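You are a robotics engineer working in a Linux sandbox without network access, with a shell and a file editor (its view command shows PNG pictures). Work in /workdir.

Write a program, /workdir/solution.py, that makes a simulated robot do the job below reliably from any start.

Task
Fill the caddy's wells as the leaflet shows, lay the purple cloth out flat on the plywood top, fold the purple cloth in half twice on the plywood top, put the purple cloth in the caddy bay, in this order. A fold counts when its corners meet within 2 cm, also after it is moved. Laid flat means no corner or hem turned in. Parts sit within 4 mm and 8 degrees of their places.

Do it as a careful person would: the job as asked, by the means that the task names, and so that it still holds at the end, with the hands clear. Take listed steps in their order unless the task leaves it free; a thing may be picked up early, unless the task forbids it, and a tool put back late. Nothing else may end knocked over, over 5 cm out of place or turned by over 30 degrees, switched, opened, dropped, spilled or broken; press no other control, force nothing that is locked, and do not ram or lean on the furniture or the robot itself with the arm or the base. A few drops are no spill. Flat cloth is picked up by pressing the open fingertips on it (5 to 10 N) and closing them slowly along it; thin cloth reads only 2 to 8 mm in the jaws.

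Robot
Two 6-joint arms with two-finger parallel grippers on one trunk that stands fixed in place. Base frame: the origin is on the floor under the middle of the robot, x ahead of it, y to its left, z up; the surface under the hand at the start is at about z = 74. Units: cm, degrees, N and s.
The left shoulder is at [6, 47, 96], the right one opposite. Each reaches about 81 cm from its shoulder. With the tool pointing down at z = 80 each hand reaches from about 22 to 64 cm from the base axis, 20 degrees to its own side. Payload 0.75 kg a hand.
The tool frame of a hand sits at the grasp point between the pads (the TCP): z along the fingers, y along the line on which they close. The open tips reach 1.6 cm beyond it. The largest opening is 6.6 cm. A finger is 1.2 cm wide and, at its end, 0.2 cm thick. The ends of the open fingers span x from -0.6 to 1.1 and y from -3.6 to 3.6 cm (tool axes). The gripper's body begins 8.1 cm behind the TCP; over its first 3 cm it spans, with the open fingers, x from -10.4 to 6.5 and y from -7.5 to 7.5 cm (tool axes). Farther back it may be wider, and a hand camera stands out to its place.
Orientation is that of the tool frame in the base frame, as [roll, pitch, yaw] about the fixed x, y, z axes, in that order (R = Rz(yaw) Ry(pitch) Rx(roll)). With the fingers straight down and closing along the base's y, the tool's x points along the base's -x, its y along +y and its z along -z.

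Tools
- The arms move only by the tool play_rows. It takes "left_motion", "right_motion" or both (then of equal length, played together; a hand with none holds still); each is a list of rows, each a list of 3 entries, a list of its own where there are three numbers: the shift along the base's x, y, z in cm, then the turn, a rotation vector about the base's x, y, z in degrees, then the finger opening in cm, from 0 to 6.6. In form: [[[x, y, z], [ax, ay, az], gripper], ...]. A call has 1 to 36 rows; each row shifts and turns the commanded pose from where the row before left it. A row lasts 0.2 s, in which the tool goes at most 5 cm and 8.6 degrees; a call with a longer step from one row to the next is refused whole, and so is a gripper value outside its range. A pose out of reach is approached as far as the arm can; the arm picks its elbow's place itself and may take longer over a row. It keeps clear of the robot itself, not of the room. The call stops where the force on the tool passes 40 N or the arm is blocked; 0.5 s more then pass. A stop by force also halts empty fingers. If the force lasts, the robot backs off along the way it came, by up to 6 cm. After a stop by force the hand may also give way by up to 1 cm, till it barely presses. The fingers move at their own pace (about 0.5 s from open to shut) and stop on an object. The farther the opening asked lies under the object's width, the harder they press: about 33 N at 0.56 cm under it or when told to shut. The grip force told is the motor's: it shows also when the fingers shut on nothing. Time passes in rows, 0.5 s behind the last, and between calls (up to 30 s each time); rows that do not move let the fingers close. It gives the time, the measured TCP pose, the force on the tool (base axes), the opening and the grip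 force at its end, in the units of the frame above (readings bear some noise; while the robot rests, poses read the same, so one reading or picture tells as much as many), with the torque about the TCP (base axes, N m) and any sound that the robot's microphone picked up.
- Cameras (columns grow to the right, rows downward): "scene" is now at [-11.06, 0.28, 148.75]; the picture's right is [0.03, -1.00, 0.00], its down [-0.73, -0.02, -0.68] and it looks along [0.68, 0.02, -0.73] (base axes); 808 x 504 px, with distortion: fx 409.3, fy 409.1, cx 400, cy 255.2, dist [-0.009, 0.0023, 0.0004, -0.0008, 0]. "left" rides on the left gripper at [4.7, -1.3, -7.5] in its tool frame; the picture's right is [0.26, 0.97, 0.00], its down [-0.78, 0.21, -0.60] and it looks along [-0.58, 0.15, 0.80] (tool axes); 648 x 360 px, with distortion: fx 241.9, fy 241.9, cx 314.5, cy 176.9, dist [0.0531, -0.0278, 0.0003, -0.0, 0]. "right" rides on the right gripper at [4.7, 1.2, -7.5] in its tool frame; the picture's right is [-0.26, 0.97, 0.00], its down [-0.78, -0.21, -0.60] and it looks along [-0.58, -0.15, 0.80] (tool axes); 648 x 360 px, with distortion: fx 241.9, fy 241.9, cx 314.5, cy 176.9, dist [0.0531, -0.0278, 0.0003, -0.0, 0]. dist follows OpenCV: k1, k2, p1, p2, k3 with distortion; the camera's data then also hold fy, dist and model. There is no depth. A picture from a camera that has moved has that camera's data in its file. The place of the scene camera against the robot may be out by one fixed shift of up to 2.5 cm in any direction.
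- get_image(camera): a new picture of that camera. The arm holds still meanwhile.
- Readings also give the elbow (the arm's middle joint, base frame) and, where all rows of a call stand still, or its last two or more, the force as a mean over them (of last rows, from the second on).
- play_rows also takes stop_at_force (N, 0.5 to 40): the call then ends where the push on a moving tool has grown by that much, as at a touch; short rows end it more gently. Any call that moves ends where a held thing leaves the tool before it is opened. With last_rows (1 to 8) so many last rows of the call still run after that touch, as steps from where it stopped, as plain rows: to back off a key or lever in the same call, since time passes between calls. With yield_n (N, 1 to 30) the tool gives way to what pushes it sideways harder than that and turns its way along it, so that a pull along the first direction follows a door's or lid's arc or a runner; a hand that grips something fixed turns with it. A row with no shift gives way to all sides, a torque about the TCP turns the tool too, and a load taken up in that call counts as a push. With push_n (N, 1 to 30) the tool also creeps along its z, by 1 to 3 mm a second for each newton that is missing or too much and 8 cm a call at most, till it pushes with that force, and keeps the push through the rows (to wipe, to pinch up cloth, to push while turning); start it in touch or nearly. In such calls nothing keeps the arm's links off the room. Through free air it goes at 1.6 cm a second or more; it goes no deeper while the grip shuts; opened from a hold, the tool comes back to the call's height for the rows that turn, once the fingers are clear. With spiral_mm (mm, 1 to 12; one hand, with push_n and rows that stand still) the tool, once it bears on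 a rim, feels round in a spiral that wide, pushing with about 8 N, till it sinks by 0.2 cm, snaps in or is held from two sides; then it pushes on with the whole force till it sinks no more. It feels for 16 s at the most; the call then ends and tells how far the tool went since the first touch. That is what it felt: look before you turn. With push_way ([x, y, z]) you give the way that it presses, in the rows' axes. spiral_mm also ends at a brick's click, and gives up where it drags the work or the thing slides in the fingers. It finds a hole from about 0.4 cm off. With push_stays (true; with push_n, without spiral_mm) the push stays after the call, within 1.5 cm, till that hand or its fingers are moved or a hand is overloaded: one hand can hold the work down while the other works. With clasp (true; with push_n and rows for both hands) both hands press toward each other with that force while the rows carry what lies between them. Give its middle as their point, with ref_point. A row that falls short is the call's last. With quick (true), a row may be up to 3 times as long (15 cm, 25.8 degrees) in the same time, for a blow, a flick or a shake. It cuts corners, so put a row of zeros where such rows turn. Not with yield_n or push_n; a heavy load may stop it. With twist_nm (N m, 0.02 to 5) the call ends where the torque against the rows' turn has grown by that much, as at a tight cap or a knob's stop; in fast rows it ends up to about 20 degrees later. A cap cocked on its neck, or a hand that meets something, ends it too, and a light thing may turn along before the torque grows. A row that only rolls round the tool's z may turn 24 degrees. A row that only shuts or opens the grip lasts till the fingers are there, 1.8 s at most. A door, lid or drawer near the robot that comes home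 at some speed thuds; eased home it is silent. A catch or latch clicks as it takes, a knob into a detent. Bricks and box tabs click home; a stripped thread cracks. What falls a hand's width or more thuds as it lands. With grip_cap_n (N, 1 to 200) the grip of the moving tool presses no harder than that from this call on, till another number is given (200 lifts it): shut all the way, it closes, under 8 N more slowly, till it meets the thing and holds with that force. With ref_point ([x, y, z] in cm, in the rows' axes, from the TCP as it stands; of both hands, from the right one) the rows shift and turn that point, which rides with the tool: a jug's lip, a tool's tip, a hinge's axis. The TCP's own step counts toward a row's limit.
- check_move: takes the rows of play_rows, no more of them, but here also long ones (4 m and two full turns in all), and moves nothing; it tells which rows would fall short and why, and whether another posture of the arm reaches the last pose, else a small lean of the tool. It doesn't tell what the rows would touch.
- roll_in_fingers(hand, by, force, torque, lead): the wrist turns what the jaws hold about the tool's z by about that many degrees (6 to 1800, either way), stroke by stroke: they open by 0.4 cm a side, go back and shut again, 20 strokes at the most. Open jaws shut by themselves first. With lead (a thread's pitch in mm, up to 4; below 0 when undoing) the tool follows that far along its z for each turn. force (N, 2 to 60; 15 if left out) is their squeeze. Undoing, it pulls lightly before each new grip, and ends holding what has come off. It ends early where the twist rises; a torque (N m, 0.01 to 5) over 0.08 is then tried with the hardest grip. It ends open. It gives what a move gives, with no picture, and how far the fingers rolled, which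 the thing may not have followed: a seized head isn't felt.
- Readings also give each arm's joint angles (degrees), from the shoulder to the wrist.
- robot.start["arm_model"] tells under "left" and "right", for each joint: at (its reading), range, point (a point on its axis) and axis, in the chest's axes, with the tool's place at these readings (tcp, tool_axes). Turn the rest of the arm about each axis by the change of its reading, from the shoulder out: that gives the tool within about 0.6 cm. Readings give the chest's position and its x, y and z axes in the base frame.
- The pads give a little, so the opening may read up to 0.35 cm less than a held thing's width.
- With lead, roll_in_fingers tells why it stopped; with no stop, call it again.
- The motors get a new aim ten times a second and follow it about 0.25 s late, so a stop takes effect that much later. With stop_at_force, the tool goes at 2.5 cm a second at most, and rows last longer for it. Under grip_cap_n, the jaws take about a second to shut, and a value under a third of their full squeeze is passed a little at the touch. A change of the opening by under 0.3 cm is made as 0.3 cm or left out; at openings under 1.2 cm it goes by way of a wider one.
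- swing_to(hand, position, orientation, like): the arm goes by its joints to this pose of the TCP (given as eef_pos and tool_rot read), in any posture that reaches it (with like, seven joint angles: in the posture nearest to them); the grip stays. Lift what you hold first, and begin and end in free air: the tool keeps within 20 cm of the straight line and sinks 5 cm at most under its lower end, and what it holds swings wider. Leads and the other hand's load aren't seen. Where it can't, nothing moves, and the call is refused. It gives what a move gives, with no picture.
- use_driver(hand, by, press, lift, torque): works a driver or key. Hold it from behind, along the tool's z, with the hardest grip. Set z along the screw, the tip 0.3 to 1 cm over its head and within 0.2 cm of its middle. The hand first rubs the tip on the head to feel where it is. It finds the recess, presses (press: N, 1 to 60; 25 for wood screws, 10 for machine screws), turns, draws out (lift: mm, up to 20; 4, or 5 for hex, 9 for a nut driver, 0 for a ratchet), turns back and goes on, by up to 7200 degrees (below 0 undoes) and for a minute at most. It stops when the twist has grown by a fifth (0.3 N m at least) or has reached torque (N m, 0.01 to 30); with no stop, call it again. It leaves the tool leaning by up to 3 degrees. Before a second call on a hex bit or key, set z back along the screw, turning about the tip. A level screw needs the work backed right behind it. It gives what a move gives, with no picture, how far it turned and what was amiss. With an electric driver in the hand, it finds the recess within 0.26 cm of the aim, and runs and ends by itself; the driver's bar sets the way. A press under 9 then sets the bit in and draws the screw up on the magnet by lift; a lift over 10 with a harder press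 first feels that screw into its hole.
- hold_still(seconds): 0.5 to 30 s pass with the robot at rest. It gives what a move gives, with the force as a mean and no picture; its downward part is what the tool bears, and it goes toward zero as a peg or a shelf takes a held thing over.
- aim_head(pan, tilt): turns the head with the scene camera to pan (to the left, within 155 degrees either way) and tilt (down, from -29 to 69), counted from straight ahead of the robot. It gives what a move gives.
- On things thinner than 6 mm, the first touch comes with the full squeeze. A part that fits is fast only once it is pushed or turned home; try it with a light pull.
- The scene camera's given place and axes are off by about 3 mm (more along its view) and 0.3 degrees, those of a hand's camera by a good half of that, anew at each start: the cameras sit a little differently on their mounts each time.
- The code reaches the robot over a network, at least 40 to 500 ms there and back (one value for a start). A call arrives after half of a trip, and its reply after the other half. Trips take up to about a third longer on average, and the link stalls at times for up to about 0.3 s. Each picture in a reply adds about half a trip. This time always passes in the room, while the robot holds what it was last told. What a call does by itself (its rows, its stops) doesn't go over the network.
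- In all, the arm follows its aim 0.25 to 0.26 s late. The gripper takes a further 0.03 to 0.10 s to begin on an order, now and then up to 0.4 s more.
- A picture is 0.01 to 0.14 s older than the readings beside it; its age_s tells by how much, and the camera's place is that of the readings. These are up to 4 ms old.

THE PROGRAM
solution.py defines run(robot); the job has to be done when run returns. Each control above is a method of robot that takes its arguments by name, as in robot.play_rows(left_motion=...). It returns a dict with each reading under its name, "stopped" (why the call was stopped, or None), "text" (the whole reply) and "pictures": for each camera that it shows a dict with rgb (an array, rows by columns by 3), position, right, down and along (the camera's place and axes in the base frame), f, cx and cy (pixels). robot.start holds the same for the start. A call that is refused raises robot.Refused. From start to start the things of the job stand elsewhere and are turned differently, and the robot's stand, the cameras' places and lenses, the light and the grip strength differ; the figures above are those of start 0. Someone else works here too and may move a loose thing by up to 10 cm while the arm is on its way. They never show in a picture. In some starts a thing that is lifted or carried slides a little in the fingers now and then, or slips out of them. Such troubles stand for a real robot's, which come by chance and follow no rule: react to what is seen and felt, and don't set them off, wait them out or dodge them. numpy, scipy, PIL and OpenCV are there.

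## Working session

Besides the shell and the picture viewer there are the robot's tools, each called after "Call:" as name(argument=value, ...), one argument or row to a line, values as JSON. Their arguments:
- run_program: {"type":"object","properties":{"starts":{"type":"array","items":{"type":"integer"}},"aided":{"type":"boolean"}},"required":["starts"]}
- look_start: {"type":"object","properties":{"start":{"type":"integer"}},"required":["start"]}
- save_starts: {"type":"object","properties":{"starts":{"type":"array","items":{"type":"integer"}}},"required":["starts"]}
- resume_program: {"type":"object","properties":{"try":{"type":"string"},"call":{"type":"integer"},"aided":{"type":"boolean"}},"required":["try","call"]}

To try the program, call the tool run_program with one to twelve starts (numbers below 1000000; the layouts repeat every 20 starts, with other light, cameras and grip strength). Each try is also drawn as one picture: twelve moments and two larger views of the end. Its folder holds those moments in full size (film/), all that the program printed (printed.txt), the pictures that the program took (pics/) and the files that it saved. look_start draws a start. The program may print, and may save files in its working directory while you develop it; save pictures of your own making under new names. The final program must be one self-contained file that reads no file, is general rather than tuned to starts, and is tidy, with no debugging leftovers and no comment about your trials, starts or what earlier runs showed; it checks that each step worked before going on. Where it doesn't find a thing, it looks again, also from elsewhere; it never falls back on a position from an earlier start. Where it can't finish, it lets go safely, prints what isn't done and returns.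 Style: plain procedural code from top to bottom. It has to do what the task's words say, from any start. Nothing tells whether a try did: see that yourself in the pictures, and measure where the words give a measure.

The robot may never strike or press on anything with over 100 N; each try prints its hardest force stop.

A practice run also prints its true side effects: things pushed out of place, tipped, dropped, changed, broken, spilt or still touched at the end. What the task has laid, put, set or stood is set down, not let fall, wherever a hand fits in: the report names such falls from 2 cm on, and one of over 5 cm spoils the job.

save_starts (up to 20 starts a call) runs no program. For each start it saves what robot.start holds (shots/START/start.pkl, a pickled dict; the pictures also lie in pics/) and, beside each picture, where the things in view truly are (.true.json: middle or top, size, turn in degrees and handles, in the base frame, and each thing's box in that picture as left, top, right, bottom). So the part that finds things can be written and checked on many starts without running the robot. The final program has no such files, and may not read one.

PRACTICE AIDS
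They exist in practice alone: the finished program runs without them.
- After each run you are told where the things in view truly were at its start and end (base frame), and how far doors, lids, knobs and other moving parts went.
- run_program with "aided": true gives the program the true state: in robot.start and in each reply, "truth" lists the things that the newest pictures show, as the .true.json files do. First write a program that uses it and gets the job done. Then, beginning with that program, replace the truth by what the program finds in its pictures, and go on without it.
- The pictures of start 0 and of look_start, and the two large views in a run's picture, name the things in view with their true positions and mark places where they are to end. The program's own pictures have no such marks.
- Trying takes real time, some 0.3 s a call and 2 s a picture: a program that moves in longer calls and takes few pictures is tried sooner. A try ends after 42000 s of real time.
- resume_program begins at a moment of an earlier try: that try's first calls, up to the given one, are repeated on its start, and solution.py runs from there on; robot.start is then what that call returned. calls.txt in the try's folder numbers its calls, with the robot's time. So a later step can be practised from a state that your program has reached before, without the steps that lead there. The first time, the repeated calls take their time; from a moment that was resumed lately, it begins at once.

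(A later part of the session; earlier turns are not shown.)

```bash
cd /workdir; cat src/flatten.py src/fold.py
```

```text
# ------------------------------------------------- laying the cloth out flat

# Drawn along the top, the cloth rolls off the flaps that lie under its trailing side by this share of the way.
UNROLLING = 0.38
HOLD_INSET, ROOM_SIZE = 2.5, (100, 130)
ROOM_CORNER = np.array([0.0, -30.0])


def as_complex(points):
    return np.asarray(points, float) @ [1, 1j]


def room_maps(job, in_view=True):
    """Over a grid of the top: by how much each place is out of bounds for the cloth, and for the fingers that draw it."""
    points = lattice(range(ROOM_SIZE[0]), range(ROOM_SIZE[1]), [0]) + at_height(ROOM_CORNER, job["table"])
    hidden = 0 if in_view else job["top"][:, 0].min() + 2.5 - near_edge(job)
    edge, leaflet = inside_top(job, points + [hidden, 0, 0]), leaflet_distance(job, points)
    caddy = box_distance(caddy_local(job, points)[:, :2], -np.array(CADDY_HALF), CADDY_HALF)
    reach = np.linalg.norm((points - SHOULDER["left"])[:, :2], axis=1)
    parts = box_distance(caddy_local(job, points)[:, :2], (BAY_END, -CADDY_HALF[1]), CADDY_HALF)
    for_cloth = np.max([0.5 - edge, 1.5 - caddy, 2.5 - leaflet], 0)
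    for_fingers = np.max([4.5 - edge, 4 - caddy, 7 - parts, 7 - leaflet, reach - 65, 25 - reach, NEAREST_X - points[:, 0]], 0)
    return [np.maximum(excess, 0).reshape(ROOM_SIZE) for excess in (for_cloth, for_fingers)]


def excess_at(room, places):
    x, y = places.real - ROOM_CORNER[0] + 0.5, places.imag - ROOM_CORNER[1] + 0.5
    return room[np.clip(x.astype(int), 0, ROOM_SIZE[0] - 1), np.clip(y.astype(int), 0, ROOM_SIZE[1] - 1)]


def holds_on(outline):
    """Places near the cloth's rim for a finger, and for every fifth degree sixteen of them that would push little cloth ahead."""
    places = outline - HOLD_INSET * normals_of(outline, 8)
    places = np.vstack([places[::3]] + [tip["xy"] + direction(tip["inward"]) * HOLD_INSET / math.sin(math.radians(max(tip["angle"], 50) / 2))
                                        for tip in tips_of(outline) for _ in range(3)])
    places = places[depths_in(outline, places) > HOLD_INSET - 0.5]
    ways = np.array([direction(way) for way in range(0, 360, 5)])
    ahead = depths_in(outline[::4], (places[:, None] + 7.5 * ways).reshape(-1, 2)).reshape(-1, len(ways))
    pushed = ndimage.maximum_filter1d(ahead, 17, mode="wrap")
    table = []
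    for way, excess in zip(ways, pushed.T):
        fit = np.flatnonzero(excess <= max(0, excess.min()))
        fit = fit[np.argsort(places[fit] @ turned(way, 90))]
        table.append(fit[np.linspace(0, len(fit) - 1, 16).round().astype(int)])
    return places, np.array(table)


def cloth_model(job, outline, was_flat, within=1.2):
    """The cloth as the planner sees it: rim points with their normals and what they lack, and holds, all from its middle.

    The robot's platform hides the near strip of the top; a cloth that was flat is taken to be so there."""
    seen = (outline[:, 0] > PLATFORM[1][0] + 6) | (inside_top(job, outline) > 1.2)
    squares = squares_for(outline, seen)
    lacks = np.array([ndimage.uniform_filter1d(lacks_of(outline, *square), 3, mode="wrap") for square in squares])
    lack = np.where(lacks.max(0) > np.where(seen, within, 12 if was_flat else 2), lacks.max(0), 0)
    if not lack.any():
        corners = box_corners(*squares[0], (CLOTH_SIDE, CLOTH_SIDE))
        outline = np.linspace(corners, np.roll(corners, -1, 0), 120, endpoint=False, axis=1).reshape(-1, 2)
        lack, lacks = np.zeros(len(outline)), np.zeros((1, len(outline)))
    middle = middle_of(outline)
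    rank = 10 * lack + np.linalg.norm(outline - middle, axis=1)
    picks = [group[np.argmax(rank[group])] for group in np.array_split(np.arange(len(outline)), 30)]
    places, table = holds_on(outline)
    rim, normal, holds = as_complex(outline[picks] - middle), as_complex(normals_of(outline)[picks]), as_complex(places - middle)
    under = (rim - holds[:, None]) / normal
    over_flap = np.abs(under - np.clip(under.real, 0, lacks[0, picks])) < 1.8
    pinned = (over_flap & (lacks[0, picks] > 2)) @ ((normal[:, None] / normal).real > 0.7)
    return {"middle": as_complex(middle), "square": squares[0], "lacks": lack, "rim": rim, "normal": normal, "lack": lack[picks],
            "holds": holds, "table": table, "beside": np.argmin(np.abs(under), 1), "unrolling": UNROLLING * np.where(pinned, 0.3, 1),
            "spread": 11.5 * (area_of(outline) / CLOTH_SIDE ** 2) ** 0.25}


def tried_slides(cloth, rooms, goal, plans):
    """The cost of each plan of three slides (heading against the cloth, choice of hold, length), and the ends of its slides."""
    count = len(plans)
    middle, spin = np.full(count, cloth["middle"]), np.ones(count, complex)
    opened, cost, ends = np.zeros((count, len(cloth["rim"]))), np.zeros(count), []
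    wanted = np.where(cloth["lack"] > 0, 1.2 * cloth["lack"] + 1.2, 0)
    for weight, (way, choice, length) in zip((1, 1, 2), plans.transpose(1, 2, 0)):
        index = cloth["table"][np.round(way / 5).astype(int) % 72, np.clip(choice * 16, 0, 15).astype(int)]
        length = np.where(length > 2, length, 0)
        rim = cloth["rim"] + cloth["normal"] * np.minimum(opened, cloth["lack"])
        hold = cloth["holds"][index] + (rim - cloth["rim"])[np.arange(count), cloth["beside"][index]]
        pull, start = spin * np.exp(1j * np.radians(way)), middle + spin * hold
        off, first, travel = np.angle(spin * hold / pull), spin, 0
        for share in (1 / 3, 2 / 3, 1):
            before, facing = middle[:, None] + spin[:, None] * rim, spin[:, None] * cloth["normal"]
            swung = 2 * np.arctan(np.tan(off / 2) * np.exp(-share * length * np.abs(hold) / (np.abs(hold) ** 2 + cloth["spread"] ** 2)))
            finger, spin = start + pull * length * share, first * np.exp(1j * (swung - off))
            middle = finger - spin * hold
            after = middle[:, None] + spin[:, None] * rim
            travel = travel - ((after - before) * facing.conj()).real
            outside = excess_at(rooms[0], after).max(1)
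            cost += 0.15 * outside + 0.15 * outside ** 2 + 10 * (length > 0) * excess_at(rooms[1], finger)
        opened += cloth["unrolling"][index] * np.maximum(travel - 3, 0)
        left = np.sqrt(np.maximum(wanted - opened, 0)).sum(1)
        astray = (np.abs(middle + spin * (as_complex(cloth["square"][0]) - cloth["middle"]) - as_complex(goal[0]))
                  + 0.3 * np.abs(wrap(cloth["square"][1] + np.degrees(np.angle(spin)) - goal[1], 90)))
        cost += (length > 0) * (0.5 + 0.02 * length + 10 * excess_at(rooms[1], start))
        cost += weight * (left + 0.02 * astray) if wanted.any() else astray * (0.1 if weight == 1 else 1.0)
        ends.append(np.c_[start, finger])
    return cost + 1000 * (plans[:, 0, 2] <= 2), ends


def best_slide(job, cloth, goal):
    """Start and end of the first slide of the best plan, which is bred from random ones."""
    rooms, chance = room_maps(job, cloth["lack"].any()), np.random.default_rng(int(10 * job["time"]))
    plans = chance.random((15000, 3, 3)) * [360, 1, 40] - [0, 0, 4]
    plans[::2, 2, 2] = plans[::4, 1, 2] = 0
    for width in (1.0, 1.0, 0.7, 0.7, 0.5, 0.3, 0.2, 0.1):
        parents = plans[np.argsort(tried_slides(cloth, rooms, goal, plans)[0])[:int(30 + 400 * width)]]
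        plans = parents[chance.integers(len(parents), size=5000)]
        plans += chance.normal(size=plans.shape) * [20, 0.25, 5] * width * (chance.random((5000, 3, 1)) < 0.7)
        fresh = chance.random((5000, 3)) < 0.15 * width
        plans[fresh] = chance.random((fresh.sum(), 3)) * [360, 1, 40] - [0, 0, 4]
        plans = np.vstack([parents, plans])
    cost, ends = tried_slides(cloth, rooms, goal, plans)
    job["plan"] = [e[np.argmin(cost)] for e in ends]  # DEV
    note("plan", cost.min(), [e.round(0).tolist() for e in job["plan"]])
    start, end = ends[0][np.argmin(cost)]
    return np.array([start.real, start.imag]), np.array([end.real, end.imag])


def closer_tip(job, tip):
    """The tip of the cloth as the left hand's camera sees it; None if there is none near its place."""
    rot = pinch_rot(job, "left", tip["xy"], tip["inward"], range(0, 360, 30))[1]
    outline, seen = close_outline(job, "left", tip["xy"], 21, rot)
    tips = [(np.linalg.norm(near["xy"] - tip["xy"]) + abs(wrap(near["inward"] - tip["inward"])) / 20 + near["angle"] / 50, near)
            for near in (tips_of(outline, 3, 150) if seen.any() else []) if seen[near["index"]]]
    cost, near = min(tips, key=lambda choice: choice[0], default=(np.inf, None))
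    note("closer", cost, near and near["xy"] - tip["xy"])
    return near if cost < 12 else None


def pinch_tip(job, tip):
    """Pinch the cloth just inside a tip, wider and farther in each time. Gives the hand's orientation if it holds, else None."""
    inward = direction(tip["inward"])
    cost, rot = pinch_rot(job, "left", tip["xy"] + 3 * inward, tip["inward"], range(0, 360, 15))
    for opening in (4.6, 5.6, FULL_OPEN) if cost < 90 else ():
        pose = tip_pose(job, tip["xy"] + inward * (opening / 2 + 0.6), 0, rot)
        move(job, "left", [raised(pose, 4), raised(pose, 0.2)], opening, step=3)
        if gather(job, ["left"], 6):
            return rot
        move(job, "left", [raised(pose, 3)])
    move(job, "left", [raised(aimed_pose(job, "left"), 6)], FULL_OPEN)
    return None


def hang_and_lay(job, tip):
    """Lift the cloth by a tip till it hangs free, and draw it out on the top with its flaps underneath. Gives where the tip was left."""
    tip = closer_tip(job, tip)
    rot = None if tip is None else pinch_tip(job, tip)
    if rot is None:
        return None
    azimuth = wrap(180 + heading(-rot[:, 0]) - tip["inward"])
    way = direction(0 if abs(azimuth) <= 90 else 180)
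    laying = tool_rot(wrap(azimuth, 180))
    middle = np.array([np.clip(job["top"][:, 0].min() + 24, 47, 53), job["top"][:, 1].max() - 15])
    path = [reaching_pose(job, "left", fingertips(job, "left")[:2], 16, rot)]
    path += [reaching_pose(job, "left", middle + way * far, height, laying) for far, height in ((-23.5, 39), (-4.5, 21), (14.5, 3), (17.5, 1))]
    note("lay", way, middle, [round(joint_margin(joints_at(job, "left", *p))) for p in path])
    held = carry(job, {"left": path}, step=4.2)
    let_go(job, ["left"], way, 3.5)
    return middle + 17.5 * way if held else None


def best_tip(job, outline, last, aside):
    """The tip to lift the cloth by: sharp, within reach, and far from where it was last held or else from its middle.

    With aside, it is the one farthest from the cloth's longest chord instead."""
    anchor = middle_of(outline) - 3 if last is None else last
    room, tips = room_maps(job)[1], tips_of(outline, bluntest=175)
    first = outline[np.argmax(np.linalg.norm(outline - middle_of(outline), axis=1))]
    across = turned(unit(outline[np.argmax(np.linalg.norm(outline - first, axis=1))] - first), 90)
    return max(tips, key=lambda tip: (2 * abs((tip["xy"] - first) @ across) if aside else np.linalg.norm(tip["xy"] - anchor))
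               - tip["angle"] / 20 - 3 * excess_at(room, as_complex([tip["xy"] + 3 * direction(tip["inward"])]))[0])


def untuck(job, outline, lacks):
    """Lift a stretch of the rim that is turned under, so that it drops open, and draw it inward onto the top. Gives whether it was tried."""
    room, normals = room_maps(job)[1], normals_of(outline, 20)
    wide = ndimage.gaussian_filter1d(np.minimum(lacks, 5), 16, mode="wrap")
    flaps = np.clip(ndimage.maximum_filter1d(lacks, 17, mode="wrap"), 3, 6)
    spots = outline - normals * (flaps[:, None] + PINCH_OPENING / 2 + 0.6)
    side = direction(np.random.default_rng(int(10 * job["time"])).uniform(0, 360))
    merit = wide * (1 + 0.2 * normals @ side) * (lacks > 2) - excess_at(room, as_complex(spots)) - excess_at(room, as_complex(spots - 8 * normals))
    k = int(np.argmax(merit))
    cost, rot = pinch_rot(job, "left", spots[k], heading(normals[k]) + 90, (0, 180, -15, 15, 165, 195))
    note("untuck", spots[k], normals[k], flaps[k], merit[k], cost)
    if merit[k] <= 0 or cost > 90:
        return False
    pose, hanging = tip_pose(job, spots[k], 0.2, rot), 2 * flaps[k] + 0.6
    cross_to(job, "left", raised(pose, 6), PINCH_OPENING)
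    move(job, "left", [raised(pose, 2), pose], step=2.5)
    if gather(job, ["left"], 8):
        stops = ((-2, hanging + job["v"]["lift"]), (0, hanging + 1), (6, hanging / 2), (8.5, 1.5))
        carry(job, {"left": [reaching_pose(job, "left", spots[k] - far * normals[k], height, rot) for far, height in stops]}, step=2.2)
    let_go(job, ["left"], np.zeros(2), 3.5)
    return True


def lay_flat(job, goal):
    """Open the cloth out and bring it to where it can be folded. Gives its middle and yaw there, or None."""
    least, idle, lays, last, lack, within = np.inf, 0, 0, None, np.inf, 1.1
    for _ in range(70):
        if job["time"] > DEV_LIMIT: return None  # DEV
        outline = look_at_cloth(job)
        if outline is None:
            return None
        share = area_of(outline) / CLOTH_SIDE ** 2
        span = 2 * cv2.minEnclosingCircle(outline.astype(np.float32))[1]
        _see(job, share, span, idle)  # DEV
        stuck = idle >= (2 if share < 0.55 else 5 if share < 0.7 else 12)
        if stuck or share < 0.28 or (0 <= lays < 3 and share < 0.55 and span < 37):
            last = hang_and_lay(job, best_tip(job, outline, last, stuck and share < 0.6))
            least, idle, lays, lack, within = np.inf, 0, max(lays, 0) + 1, np.inf, 1.1
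            continue
        cloth = cloth_model(job, outline, lack == 0, within)
        lack = np.sqrt(cloth["lack"]).sum()
        note("lack", lack, cloth["lack"].max(), cloth["square"])
        if lack == 0 and ready_to_fold(job, *cloth["square"], goal):
            return cloth["square"]
        idle = 0 if lack < (0.88 if share > 0.6 else 0.94) * least or lack == 0 else idle + 1
        least, lays, last = min(least, lack), -1, None
        within = min(within + 0.3 * (share > 0.94), 2.0)
        if not (idle % 3 == 2 and share > 0.72 and cloth["lack"].max() > 2 and untuck(job, outline, cloth["lacks"])):
            slide(job, *best_slide(job, cloth, goal))
    return None


# --------------------------------------------------------- folding the cloth

# A cloth pinched on its line of symmetry hangs folded in half, and stays so when it is drawn out along the top.
HALF = CLOTH_SIDE / 2
SIDES = {"left": 1, "right": -1}
# The way of the fingertips in such a lay: how far short of its end, and how high.
LAYING = ((22, 15), (20, 10.5), (13, 7.5), (3.5, 3.4), (1.0, 2.2), (0, 1.0))


def hem_pinches(job, middle, yaw):
    """For each hand the cost and the orientation of a pinch at the middle of the hem on its side."""
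    return {hand: pinch_rot(job, hand, middle + direction(yaw + 90) * side * (HALF - 1.5), yaw + 90, (0, -8, 8, -16))
            for hand, side in SIDES.items()}


def place_cost(job, middle, yaw):
    corners = np.c_[box_corners(middle, yaw, (CLOTH_SIDE, CLOTH_SIDE)), [job["table"]] * 4]
    hem = np.linspace(corners[2], corners[3], 12)
    return (sum(cost for cost, _ in hem_pinches(job, middle, yaw).values()) + 0.3 * abs(yaw)
            + 3 * max(0, near_edge(job) - corners[:, 0].min()) ** 2 + 0.5 * max(0, job["top"][:, 0].min() + 1 - corners[:, 0].min())
            + 20 * max(0, 1 - caddy_distance(job, hem).min()))


def folding_place(job):
    """The middle and yaw at which the flat cloth is best reached by both hands, with a little room for error, and its cost."""
    first = np.array([near_edge(job) - 1, caddy_point(job["caddy"], 0, CADDY_HALF[1], 0)[1]]) + HALF
    costs = {(x, y): place_cost(job, first + (x, y), 0) for x in range(-1, 11) for y in range(1, 8)}
    spots = [(np.mean([costs[x + dx, y + dy] for dx in (-1, 0, 1) for dy in (-1, 0, 1)]), x, y) for x in range(10) for y in range(2, 7)]
    _, x, y = min(spots)
    return first + (x, y), 0.0, costs[x, y]


def ready_to_fold(job, middle, yaw, goal):
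    cost = place_cost(job, middle, yaw)
    note("place", middle - goal[0], yaw, cost, goal[2])
    return cost < goal[2] + 9


def edge_along(points, axis, expected, across, span):
    """Where on an axis an edge lies, read within span of a place across it, from the points nearest to that; nan if it isn't seen."""
    off = np.abs(points[:, 1 - axis] - across)
    near = np.flatnonzero((np.abs(points[:, axis] - expected) < 2.0) & (off < span))
    return np.median(points[near[np.argsort(off[near])[:32]], axis]) if len(near) >= 8 else np.nan


def hem_middle(job, hand, middle, yaw, rot, length):
    """The place for this hand's pinch, between the near and the far hem as its own camera sees them; None if it doesn't."""
    side = SIDES[hand]
    outline, seen = close_outline(job, hand, middle + direction(yaw + 90) * (1.5 + side * 11.5), 28, rot)
    points = turned(outline[seen] - middle, -yaw)
    near, far = (edge_along(points, 0, end * length / 2, side * 10, 16) for end in (-1, 1))
    hems = np.array([edge_along(points, 1, side * HALF, end * 6, 6) for end in (-1, 1)])
    note("hem", hand, near, far, hems, "width", far - near)
    if not (np.isfinite(far - near) and np.isfinite(hems).any()):
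        return None
    return middle + turned([(near + far) / 2 + job["v"]["bias1"], np.nanmean(hems) - side * (1.1 + 1.2 * abs(rot[2, 0]))], yaw)


def fold_once(job, middle, yaw):
    """Fold the flat cloth in half with both hands. Gives whether they held it to the end."""
    rots = {hand: rot for hand, (_, rot) in hem_pinches(job, middle, yaw).items()}
    raise_ridge(job, {hand: tip_pose(job, middle + direction(yaw + 90) * side * (HALF - 1.4 - 1.2 * abs(rots[hand][2, 0])), 0, rots[hand])
                      for hand, side in SIDES.items()})
    _flaps(job, "ridge 1", HANDS, yaw)  # DEV
    spots = {hand: hem_middle(job, hand, middle, yaw, rots[hand], CLOTH_SIDE - 2) for hand in ("right", "left")}
    held = all(spot is not None for spot in spots.values())
    if held:
        _spots(job, spots)  # DEV
        touch_down(job, {hand: tip_pose(job, spots[hand], 0, rots[hand]) for hand in HANDS}, job["v"]["open1"], 0.12)
        held = gather(job, HANDS, job["v"]["force1"])
        _flaps(job, "gathered 1", HANDS, yaw, True)  # DEV
    if held:
        spots = {hand: (spots[hand] + fingertips(job, hand)[:2]) / 2 for hand in HANDS}
        line = spots["left"] - spots["right"]
        centre, half = (spots["left"] + spots["right"]) / 2, np.linalg.norm(line) / 2 + 0.15
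        end = np.array([max(NEAREST_X + 2.5 + abs(rots["right"][2, 0]), near_edge(job) + 2.5), centre[1] + 1])
        stops = [(centre, heading(line), 5.5), (centre, heading(line), 15)] + [(end + [short, 0], 90, height) for short, height in LAYING]
        paths = {hand: [reaching_pose(job, hand, xy + side * half * direction(along), height, rot_z(along - heading(line)) @ rots[hand])
                        for xy, along, height in stops] for hand, side in SIDES.items()}
        held = carry(job, {hand: path[:1] for hand, path in paths.items()}, step=2, rest=1)
        _flaps(job, "tent 1", HANDS, yaw)  # DEV
        held = held and carry(job, {hand: path[1:4] for hand, path in paths.items()}, step=2.8, rest=1)
        _flaps(job, "hang 1", HANDS, 0)  # DEV
        held = held and carry(job, {hand: path[4:] for hand, path in paths.items()}, step=2.2, rest=1)
        _flaps(job, "laid 1", HANDS, 0)  # DEV
    let_go(job, HANDS, 0.8 * direction(180), 2.0)
    park(job, "right")
    return held


def folded_box(outline):
    """Middle, yaw (within 45 degrees) and the sides along x and y of the rectangle that fits the outline."""
    yaw = wrap(cv2.minAreaRect(outline.astype(np.float32))[2], 90)
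    low, high = np.percentile(turned(outline, -yaw), [4, 96], axis=0)
    return turned((low + high) / 2, yaw), yaw, high - low


def bay_middle(job):
    return caddy_point(job["caddy"], (BAY_END + WALL - CADDY_HALF[0]) / 2, 0, 0)[:2]


def fold_again(job, middle, yaw):
    """Fold the strip in half with the left hand, and leave it beside the bay. Gives whether the hand held it to the end."""
    rot = pinch_rot(job, "left", middle, yaw)[1]
    cross_to(job, "left", tip_pose(job, middle, 7, rot), PINCH_OPENING)
    raise_ridge(job, {"left": tip_pose(job, middle, 0.3, rot)})
    _flaps(job, "ridge 2", ["left"], yaw)  # DEV
    outline, seen = close_outline(job, "left", middle + 4 * direction(yaw), 27, rot)
    points = turned(outline[seen] - middle, -yaw)
    right, left = (edge_along(points, 1, end * (HALF - 1), 2, 6) for end in (-1, 1))
    hems = edge_along(points, 0, HALF / 2, 0, 12)
    note("strip", right, left, hems)
    if not np.isfinite(left + right + hems):
        return False
    spot = middle + turned([hems - job["v"]["inset2"], (right + left) / 2 + job["v"]["bias2"]], yaw)
    _spots(job, {"left": spot})  # DEV
    touch_down(job, {"left": tip_pose(job, spot, 0.3, rot)}, job["v"]["open2"], 0.12)
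    held = gather(job, ["left"], job["v"]["force2"])
    _flaps(job, "gathered 2", ["left"], yaw, True)  # DEV
    end = np.array([max(bay_middle(job)[0] - 3.5, NEAREST_X + 3), bay_middle(job)[1] + CADDY_HALF[1] + 7.5])
    path = [reaching_pose(job, "left", spot, 15, rot)]
    path += [reaching_pose(job, "left", end + [0, 1.1 * short], height, tool_rot(0)) for short, height in LAYING]
    held = held and carry(job, {"left": path[:3]}, step=2.8, rest=1)
    _flaps(job, "hang 2", ["left"], 0, True)  # DEV
    held = held and carry(job, {"left": path[3:]}, step=2.2, rest=1)
    _flaps(job, "laid 2", ["left"], 0, True)  # DEV
    let_go(job, ["left"], 0.8 * direction(-90), 2.5)
    return held


def carrying_hand(job, spot, yaw, end):
    """The hand that best reaches both the folded cloth and the far side of the bay, and the orientation of its pinch."""
    choices = []
    for hand, lean, tilt in [(hand, job["v"]["lean3"] + more, tilt) for hand in HANDS for more in (0, 4, 8, 12, 16) for tilt in range(-16, 25, 4)]:
        rot = rot_z(yaw) @ rot_x(lean) @ tool_rot(0, tilt)
        last = reaching_pose(job, hand, end, 2, tool_rot(job["caddy"]["yaw"]))
        cost = (awkwardness(job, hand, tip_pose(job, spot, 3 * rot[2, 1], rot), job["v"]["open3"]) + awkwardness(job, hand, last, 3.5)
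                + awkwardness(job, hand, tip_pose(job, spot + direction(yaw + 90) * (0.7 + 2.5 * job["v"]["drift3"]), 0.3, rot), 0)
                + 0.5 * (lean + abs(tilt)) + 0.3 * math.degrees(math.acos(min(1, -last[1][2, 2]))))
        choices.append((cost, hand, rot, lean, tilt))
    note("carrier", [min((round(c[0], 1), c[1], c[3], c[4]) for c in choices if c[1] == h) for h in HANDS])
    return min(choices, key=lambda choice: choice[0])[1:3]


def put_in_bay(job, middle, yaw, size):
    """Take the folded cloth by its last fold and draw it over the wall into the bay. Gives whether the hand held it to the end."""
    bay, inward = bay_middle(job), direction(job["caddy"]["yaw"] - 90)
    opening = job["v"]["open3"]
    hand, rot = carrying_hand(job, middle + turned([0, opening / 2 - 0.8 - size[1] / 2], yaw), yaw, bay + 5 * inward)
    outline, seen = close_outline(job, hand, middle + turned([3, -size[1] / 2 + 1], yaw), 24, rot)
    points = turned(outline[seen] - middle, -yaw)
    fold = edge_along(points, 1, -size[1] / 2, 0, 6)
    note("square", fold, size)
    held = bool(np.isfinite(fold))
    if held:
        spot = middle + turned([0, fold + opening / 2 - 0.8], yaw)
        touch_down(job, {hand: tip_pose(job, spot, max(opening / 2 * rot[2, 1], 0.4), rot)}, opening, 0.3)
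        _flaps(job, "over 3", [hand], yaw, True)  # DEV
        drift = at_height(direction(yaw + 90) * job["v"]["drift3"] * opening / 2, -max(opening / 2 * rot[2, 1] - 0.5, 0))
        held = gather(job, [hand], job["v"]["force3"], 0.0, drift)
        _flaps(job, "gathered 3", [hand], yaw, True)  # DEV
        level = tool_rot(job["caddy"]["yaw"])
        path = [reaching_pose(job, hand, fingertips(job, hand)[:2], job["v"]["high3"] - 1, rot)]
        path += [reaching_pose(job, hand, bay + far * inward, height, level) for far, height in ((-9, job["v"]["high3"]), (-3, 7.5), (4, 4.5), (5, 1.8))]
        held = held and carry(job, {hand: path[:2]}, step=2.2)
        _flaps(job, "lifted 3", [hand], 0)  # DEV
        held = held and carry(job, {hand: path[2:]}, step=2.2, rest=1)
        _flaps(job, "laid 3", [hand], 0, True)  # DEV
        let_go(job, [hand], 0.3 * inward, 3.0)
    _closeups(job, hand, bay, 0, "bay")  # DEV
    park(job, hand)
    return held
```

```bash
cd /workdir; cat src/dev.py exp_k2.py fake4.py src/calib.py
```

```text
# DEV-ONLY
import pickle as _pickle, time as _time
_REC = []
_T0 = _time.time()
_LOG = [None]
DEV_LIMIT = 380


def note(*a):
    if _LOG[0] is None:
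        _LOG[0] = open('log.txt', 'a')
    t = _REC[-1]['t'] if _REC else 0
    print('[%d %.0f %.0f]' % (len([r for r in _REC if r['name'] != 'start']), t, _time.time() - _T0),
          *[np.round(x, 2).tolist() if isinstance(x, (np.ndarray, float, np.floating)) else x for x in a], file=_LOG[0], flush=True)


class _Spy:
    def __init__(self, robot):
        self._r = robot
        self.start = robot.start
        self.Refused = robot.Refused
        self.truth = {}
        self._f = open('rec.pkl', 'wb')
        self._keep('start', {}, robot.start)

    def _keep(self, name, k, r):
        d = {a: b for a, b in r.items() if a != 'pictures'}
        d['pictures'] = {c: {a: b for a, b in p.items() if a != 'rgb'} for c, p in (r.get('pictures') or {}).items()}
        rec = dict(name=name, args=k, reply=d, t=r.get('t', _REC[-1]['t'] if _REC else 0), real=_time.time() - _T0)
        for t in r.get('truth') or []:
            self.truth[t['name']] = t
        _REC.append(rec)
        _pickle.dump(rec, self._f)
        self._f.flush()

    def __getattr__(self, name):
        fn = getattr(self._r, name)

        def call(**k):
            r = fn(**k)
            self._keep(name, k, r)
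            return r
        return call


_NAMES = {'tin': 'wax tin', 'blue': 'pocket lube can', 'green': 'tyre sealant bottle', 'red': 'chrome polish bottle', 'teal': 'visor spray bottle', 'orange': 'touch-up paint bottle', 'white': 'spare bulb case'}


def _shift(job):
    if 'shift' not in job:
        T = job['robot'].truth
        if 'care kit caddy' not in T: return np.zeros(3)
        job['shift'] = job['caddy']['pos'] - at_height(T['care kit caddy']['centre'], 74)
    return job['shift']


def part_error(job, name, pos, rot):
    t = job['robot'].truth.get(_NAMES[name])
    if not t: return None
    return (pos + rot[:, 2] * PARTS[name][-1][2] / 2 - _shift(job) - t['centre']).round(2).tolist(), t['tilt'], round(wrap(heading(rot[:, 0]) - t['yaw'] - 90, part_symmetry(name) or 1e-3))


def well_error(job, name):
    T = job['robot'].truth
    if _NAMES[name] not in T or 'care kit caddy' not in T: return None
    t, c = T[_NAMES[name]], T['care kit caddy']
    local = rot_z(-c['yaw'] - 90) @ (np.array(t['centre']) - c['centre']) - [*WELLS[name][0], PARTS[name][-1][2] / 2 - 1.1]
    return local.round(2).tolist(), t['tilt'], round(wrap(t['yaw'] - c['yaw'], part_symmetry(name) or 1e-3)), 'caddy', c['centre'][:2], c['yaw']


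_LAYOUTS = {0: [45.9, 27.6], 1: [45.6, 29.3], 2: [45.5, 37.0], 3: [39.1, 26.7], 4: [45.1, 33.6], 5: [37.9, 32.3], 6: [42.4, 11.0], 7: [36.8, 22.0], 8: [52.5, 27.5], 9: [46.6, 23.2], 10: [47.3, 30.5], 11: [46.6, 36.1], 12: [46.9, 21.9], 13: [53.2, 22.3], 14: [48.6, 28.3], 15: [36.0, 13.9], 16: [48.1, 30.4], 17: [47.9, 20.8], 18: [43.3, 26.2], 19: [51.8, 28.7]}


def _layout(job):
    t = job['robot'].truth.get('purple cloth')
    return min(_LAYOUTS, key=lambda k: np.linalg.norm(np.subtract(_LAYOUTS[k], t['centre'][:2]))) if t else 0


def _corners(job):
    t = job['robot'].truth.get('purple cloth')
    return None if not t else np.array(t['own_corners']) + _shift(job)


def _see(job, share, span, idle):
    c = _corners(job)
    if c is None: return note('SEE', share, span, idle)
    t = job['robot'].truth['purple cloth']
    note('SEE', share, span, idle, 'open', t['lies_open'], 'top', t['top_z'], c.round(1), 'sides', np.linalg.norm(c - np.roll(c, 1, 0), axis=1).round(1))


def _spots(job, spots):
    c = _corners(job)
    if c is None: return
    for h, s in spots.items():
        d = np.linalg.norm(c[:, :2] - s, axis=1)
        note('SPOT', h, s, 'to corners', d.round(2))


def _gaps(job, tag):
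    c = _corners(job)
    if c is None: return
    note('GAPS', tag, [round(float(np.linalg.norm(c[i] - c[j])), 1) for i, j in ((0, 1), (2, 3), (0, 3), (1, 2), (0, 2), (1, 3))], c.round(1), 'top', job['robot'].truth['purple cloth']['top_z'])


def _peek(job, tag, hands=()):
    for h in hands: hand_look(job, h)
    scene_look(job)
    _gaps(job, tag)
    note('PEEK', tag, [(h, fingertips(job, h).round(1).tolist(), job[h]['opening']) for h in HANDS])


def _closeups(job, hand, xy, yaw, tag):
    rot = pinch_rot(job, hand, xy, yaw, range(0, 360, 15))[1]
    close_outline(job, hand, xy, 22, rot)
    _gaps(job, tag)


def _flaps(job, tag, hands, yaw, look=False):
    if look:
        for h in hands: hand_look(job, h)
        scene_look(job)
    c = _corners(job)
    if c is None: return
    for h in hands:
        tip = fingertips(job, h)
        local = np.c_[turned(c[:, :2] - tip[:2], -yaw), c[:, 2] - 74.1]
        near = np.argsort(np.linalg.norm(local[:, :2], axis=1))[:2] if len(hands) > 1 else range(4)
        note('FLAPS', tag, h, 'tip', tip.round(1), 'hold', job[h]['opening'], ' '.join('%s%s' % ('ABCD'[k], local[k].round(1).tolist()) for k in sorted(near)), 'top', job['robot'].truth['purple cloth']['top_z'])


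DEV_LIMIT = 380
BASE = dict(lift=3.5, force0=12, shut0=3.5, open1=6.0, force1=12, bias1=0.5, inset2=7.4, open2=6.0, force2=12, bias2=0.3,
            open3=6.0, lean3=6, drift3=0.0, force3=8, high3=9)
VARIANTS = [dict(),
            dict(lift=6, shut0=2.5, open1=5.0, open2=5.0, open3=5.0, drift3=1.0, lean3=8),
            dict(force0=16, force1=16, force2=16, open3=5.0, lean3=16, drift3=1.0, force3=4),
            dict(lift=6, force0=8, force1=8, force2=8, shut0=2.5, open3=5.0, force3=12)]


def run(robot):
    robot = _Spy(robot)
    job = new_job(robot)
    layout = _layout(job)
    job['v'] = BASE | VARIANTS[[0, 1, 2, 3, 4, 6, 8, 10, 12, 15, 16, 17, 5, 7, 9, 11, 13, 14, 18, 19].index(layout) % 4]
    note('LAYOUT', layout, job['v'])
    move_together(job, {h: [(PARK[h], tool_rot(0))] for h in HANDS}, step=4.8, turn=8)
    find_caddy(job)
    if robot.truth: _shift(job)
    calibrate(job, 'right')
    park(job, 'right')
    calibrate(job, 'left')
    job['seated'] = set(PARTS)
    goal = folding_place(job)
    note('GOAL', goal, bay_middle(job))
    flat = lay_flat(job, goal)
    note('FLAT', flat)
    if flat is None: return
    _gaps(job, 'flat')
    held = fold_once(job, *flat)
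    box = folded_box(look_at_cloth(job))
    note('FOLD1', held, box); _gaps(job, 'fold1')
    if not held or abs(box[2][0] - 15) > 4: return
    held = fold_again(job, *box[:2])
    _closeups(job, 'left', bay_middle(job) + [0, 25], 0, 'fold2')
    box = folded_box(look_at_cloth(job))
    note('FOLD2', held, box); _gaps(job, 'fold2')
    if not held: return
    held = put_in_bay(job, *box)
    box = folded_box(look_at_cloth(job))
    note('BAY', held, box, bay_middle(job)); _gaps(job, 'bay')
# dry run of the cloth steps with a drawn cloth: fake4.py LAYOUT
import sys,os,numpy as np,lib0,cv2
src=open('/workdir/solution.py').read();G={};exec(compile(src,'solution.py','exec'),G)
S,T=lib0.load(int(sys.argv[1]));os.chdir('/tmp')
A=np.array
st={'poly':A([[38,20],[55,24],[50,38],[40,36.]]),'n':0}
class Fake:
    class Refused(Exception): pass
    def __init__(s):
        s.start=dict(S,truth=list(T.values()))
        s.pose={h:G['reading'](s.start,h) for h in ('left','right')};s.cmd=dict(s.pose);s.g={'left':6.6,'right':6.6};s.t=0;s.first=True
        s.mount={}
        for h in s.pose:
            c=G['camera_of'](S['pictures'][h]);p,r=s.pose[h];s.mount[h]=(r.T@(c['pos']-p),c['axes']@r)
    def rep(s):
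        d=dict(t=s.t,stopped=None,text='',pictures={},truth=list(T.values()))
        for h,(p,r) in s.pose.items():
            d.update({h+'_eef_pos':list(p),h+'_tool_rot':list(G['Rotation'].from_matrix(r).as_euler('xyz',degrees=True)),h+'_opening':max(.2,s.g[h]),h+'_contact_force':[0,0,0],h+'_gripper_force':0})
        return d
    def play_rows(s,**k):
        n=0
        for h in s.pose:
            rows=k.get(h+'_motion',[]);assert len(rows)<=36;n=max(n,len(rows))
            for a,b,g in rows:
                assert np.linalg.norm(a)<=5 and np.linalg.norm(b)<=8.6 and 0<=g<=6.6,(a,b,g)
                s.cmd[h]=(s.cmd[h][0]+a,G['rot_vec'](b)@s.cmd[h][1]);s.g[h]=g
                qc=G['inverse'](h,*s.cmd[h]);q=G['inverse'](h,*s.pose[h]);one=np.ones(6)
                s.pose[h]=G['forward'](h,np.clip(q,qc-G['joint_lead'](qc,one),qc-G['joint_lead'](qc,-one)))
                st.setdefault('track',[]).append((h,s.pose[h],g))
        s.t+=.2*n+.6
        return s.rep()
    def aim_head(s,**k): return s.rep()
    def hold_still(s,**k): return s.rep()
    def get_image(s,camera):
        p=dict(S['pictures'][camera])
        if s.first: s.first=False
        else:
            if camera!='scene':
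                pos,rot=s.pose[camera];m=s.mount[camera];ax=m[1]@rot.T
                p.update(position=pos+rot@m[0],right=ax[0],down=ax[1],along=ax[2])
            cam=G['camera_of'](p);im=np.full(p['rgb'].shape,(200,170,125),np.uint8);im[:30]=120
            P=st['poly'];P=np.vstack([np.linspace(a,b,20) for a,b in zip(P,np.roll(P,-1,0))])
            if camera=='scene': cam=G['moved'](cam,st['job']['scene_error'])
            cv2.fillPoly(im,[(G['project'](cam,np.c_[P,np.full(len(P),74.2)])*8).astype(np.int32)],(120,70,150),cv2.LINE_AA,3);p['rgb']=im
        return dict(s.rep(),pictures={camera:p})
def after(name,fn):
    f=G[name]
    def g(job,*a):
        st['job']=job;t0=job['time'];r=f(job,*a);fn(job,r,*a);print(name,round(job['time']-t0,1),r if name!='find_caddy' else '');return r
    G[name]=g
box=G['box_corners']
G['calibrate']=lambda job,h:True
after('find_caddy',lambda *a:0)
after('folding_place',lambda job,r:st.update(goal=r))
after('hang_and_lay',lambda job,*a:st.update(poly=A([[26,45],[54,33],[66,45],[54,57.]])))
def slid(job,*a):
    st['n']+=1;st['poly']=box(A([45,40]),20,(30,30)) if st['n']==1 else box(st['goal'][0]+[.5,.4],2,(30,30))
after('slide',slid)
after('fold_once',lambda job,*a:st.update(poly=box(A([max(29.5,G['near_edge'](job)+1)+7,st['goal'][0][1]+1]),1,(14.8,29.7))))
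after('fold_again',lambda job,*a:st.update(poly=box(G['bay_middle'](job)+[-2.5,21.8],1,(14.8,14.8))))
after('put_in_bay',lambda job,*a:st.update(poly=box(G['bay_middle'](job)+[0,0],1,(14.8,14.8))))
if os.path.exists('log.txt'): os.remove('log.txt')
G['run'](Fake())
job=st['job'];worst={}
for h,(p,r),g in st['track']:
    P=p+G['hand_points'](round(g,1))@r.T
    for k,v in (('things',G['clearance'](job,P).min()),('caddy',G['caddy_distance'](job,P).min()),('margin',G['joint_margin'](G['inverse'](h,p,r)))):
        if v<worst.get((h,k),(99,))[0]: worst[h,k]=(round(float(v),1),p.round(0).tolist())
print(worst)


# ------------------------------------------ fitting the arms to the caddy

# Views of the caddy for an arm: turn from the line shoulder-caddy, tilt of the tool, distance of the camera.
CALIBRATION_VIEWS = [(0, 12, 29), (-65, 8, 26), (-35, 32, 23), (0, 40, 31), (35, 32, 23), (65, 8, 26)]


def find_caddy(job):
    """Find the caddy, the top and the leaflet in the scene picture, trying other head poses if need be."""
    for pan, tilt in ((0, 49), (-12, 45), (12, 54), (0, 40)):
        take_readings(job, job["robot"].aim_head(pan=pan, tilt=tilt))
        job["scene_error"] = np.zeros(6)
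        cam = scene_look(job)
        fitted, caddy, _, count, share = fit_caddy(cam, search_caddy(cam, job["table"]),
                                                   [0.01, 0.01, 1.5, 0.3, 0.3, 0.01, 3, 3, 5], (4, 3, 2, 2))
        note("caddy", caddy["pos"], caddy["yaw"], count, share)
        if count > 120 and share > 0.6:
            job["caddy"] = caddy
            job["scene_error"] = np.r_[fitted["pos"] - cam["pos"], vec_rot(fitted["axes"].T @ cam["axes"])]
            job["light"]["scene"] = fitted["light"] = light_of(fitted, beside_caddy(job))
            if fitted["light"] and find_top(job, fitted):
                return True
    return False


def add_sighting(job, cam, settled):
    """Fit the hand's camera to the caddy it sees, and the arm's errors to all such fits."""
    arm = job[cam["hand"]]
    spread = [0.6] * 3 + [1.5] * 3 if settled else [1.8] * 3 + [4.0] * 3
    start = coarse_turn(cam, job["caddy"], 3.0 if settled else 10.5)
    fitted, _, information, count, share = fit_caddy(cam, job["caddy"], spread + [1e-3] * 3, start=start)
    if count < 150 or share < 0.65:
        note("no sighting", count, share)
        return False
    doubt = 0.3 * np.linalg.inv(information + 1e-3 * np.eye(6)) + np.diag([0.02] * 3 + [0.05] * 3) ** 2
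    sightings = arm["sightings"] + [(cam["q"], fitted["pos"], fitted["axes"], np.linalg.cholesky(np.linalg.inv(doubt)).T)]
    errors, misses = fit_errors(cam["hand"], arm["errors"], arm["mount"], sightings)
    note("sighting", count, share, "shift", fitted["pos"] - cam["pos"], "misses", misses.round(1))
    if misses.max() > 7:
        return False
    arm.update(errors=errors, sightings=sightings)
    return True


def calibration_pose(job, hand, swing, tilt, distance):
    """The reachable pose, high over the parts, that is nearest to the wanted view of the caddy."""
    target = caddy_point(job["caddy"], 6, 0, CADDY_HEIGHT)
    toward = heading(target - SHOULDER[hand])
    best = (np.inf, None)
    for share in (1.0, 0.8, 0.6, 0.4):
        for more_tilt in (0, 7, 14, 21, 28):
            for farther in (0, 3, 6, 10, 15):
                pos, rot = viewing_pose(job, hand, target, distance + farther,
                                        tool_rot(toward + swing * share, tilt + more_tilt))
                cost = 30 * (1 - share) + 0.5 * more_tilt + farther
                if (cost < best[0] and pos[2] > job["table"] + 18 and 23 < pos[0] < target[0] + 7
                        and joint_margin(joints_at(job, hand, pos, rot)) > 3):
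                    best = (cost, (pos, rot))
    return best[1]


def calibrate(job, hand):
    """Look at the caddy from several sides to learn where the hand truly is."""
    lights = []
    for view in CALIBRATION_VIEWS:
        pose = calibration_pose(job, hand, *view)
        if pose is not None:
            cross_to(job, hand, pose, FULL_OPEN, rest=2)
            cam = hand_look(job, hand)
            add_sighting(job, cam, len(job[hand]["sightings"]) >= 3)
            lights.append(light_of(placed_camera(job, cam), beside_caddy(job)))
    lights = [light for light in lights if light]
    if lights:
        job["light"][hand] = (np.median([light[0] for light in lights], 0), np.median([light[1] for light in lights]))
    return len(job[hand]["sightings"]) >= 3 and bool(lights)
```

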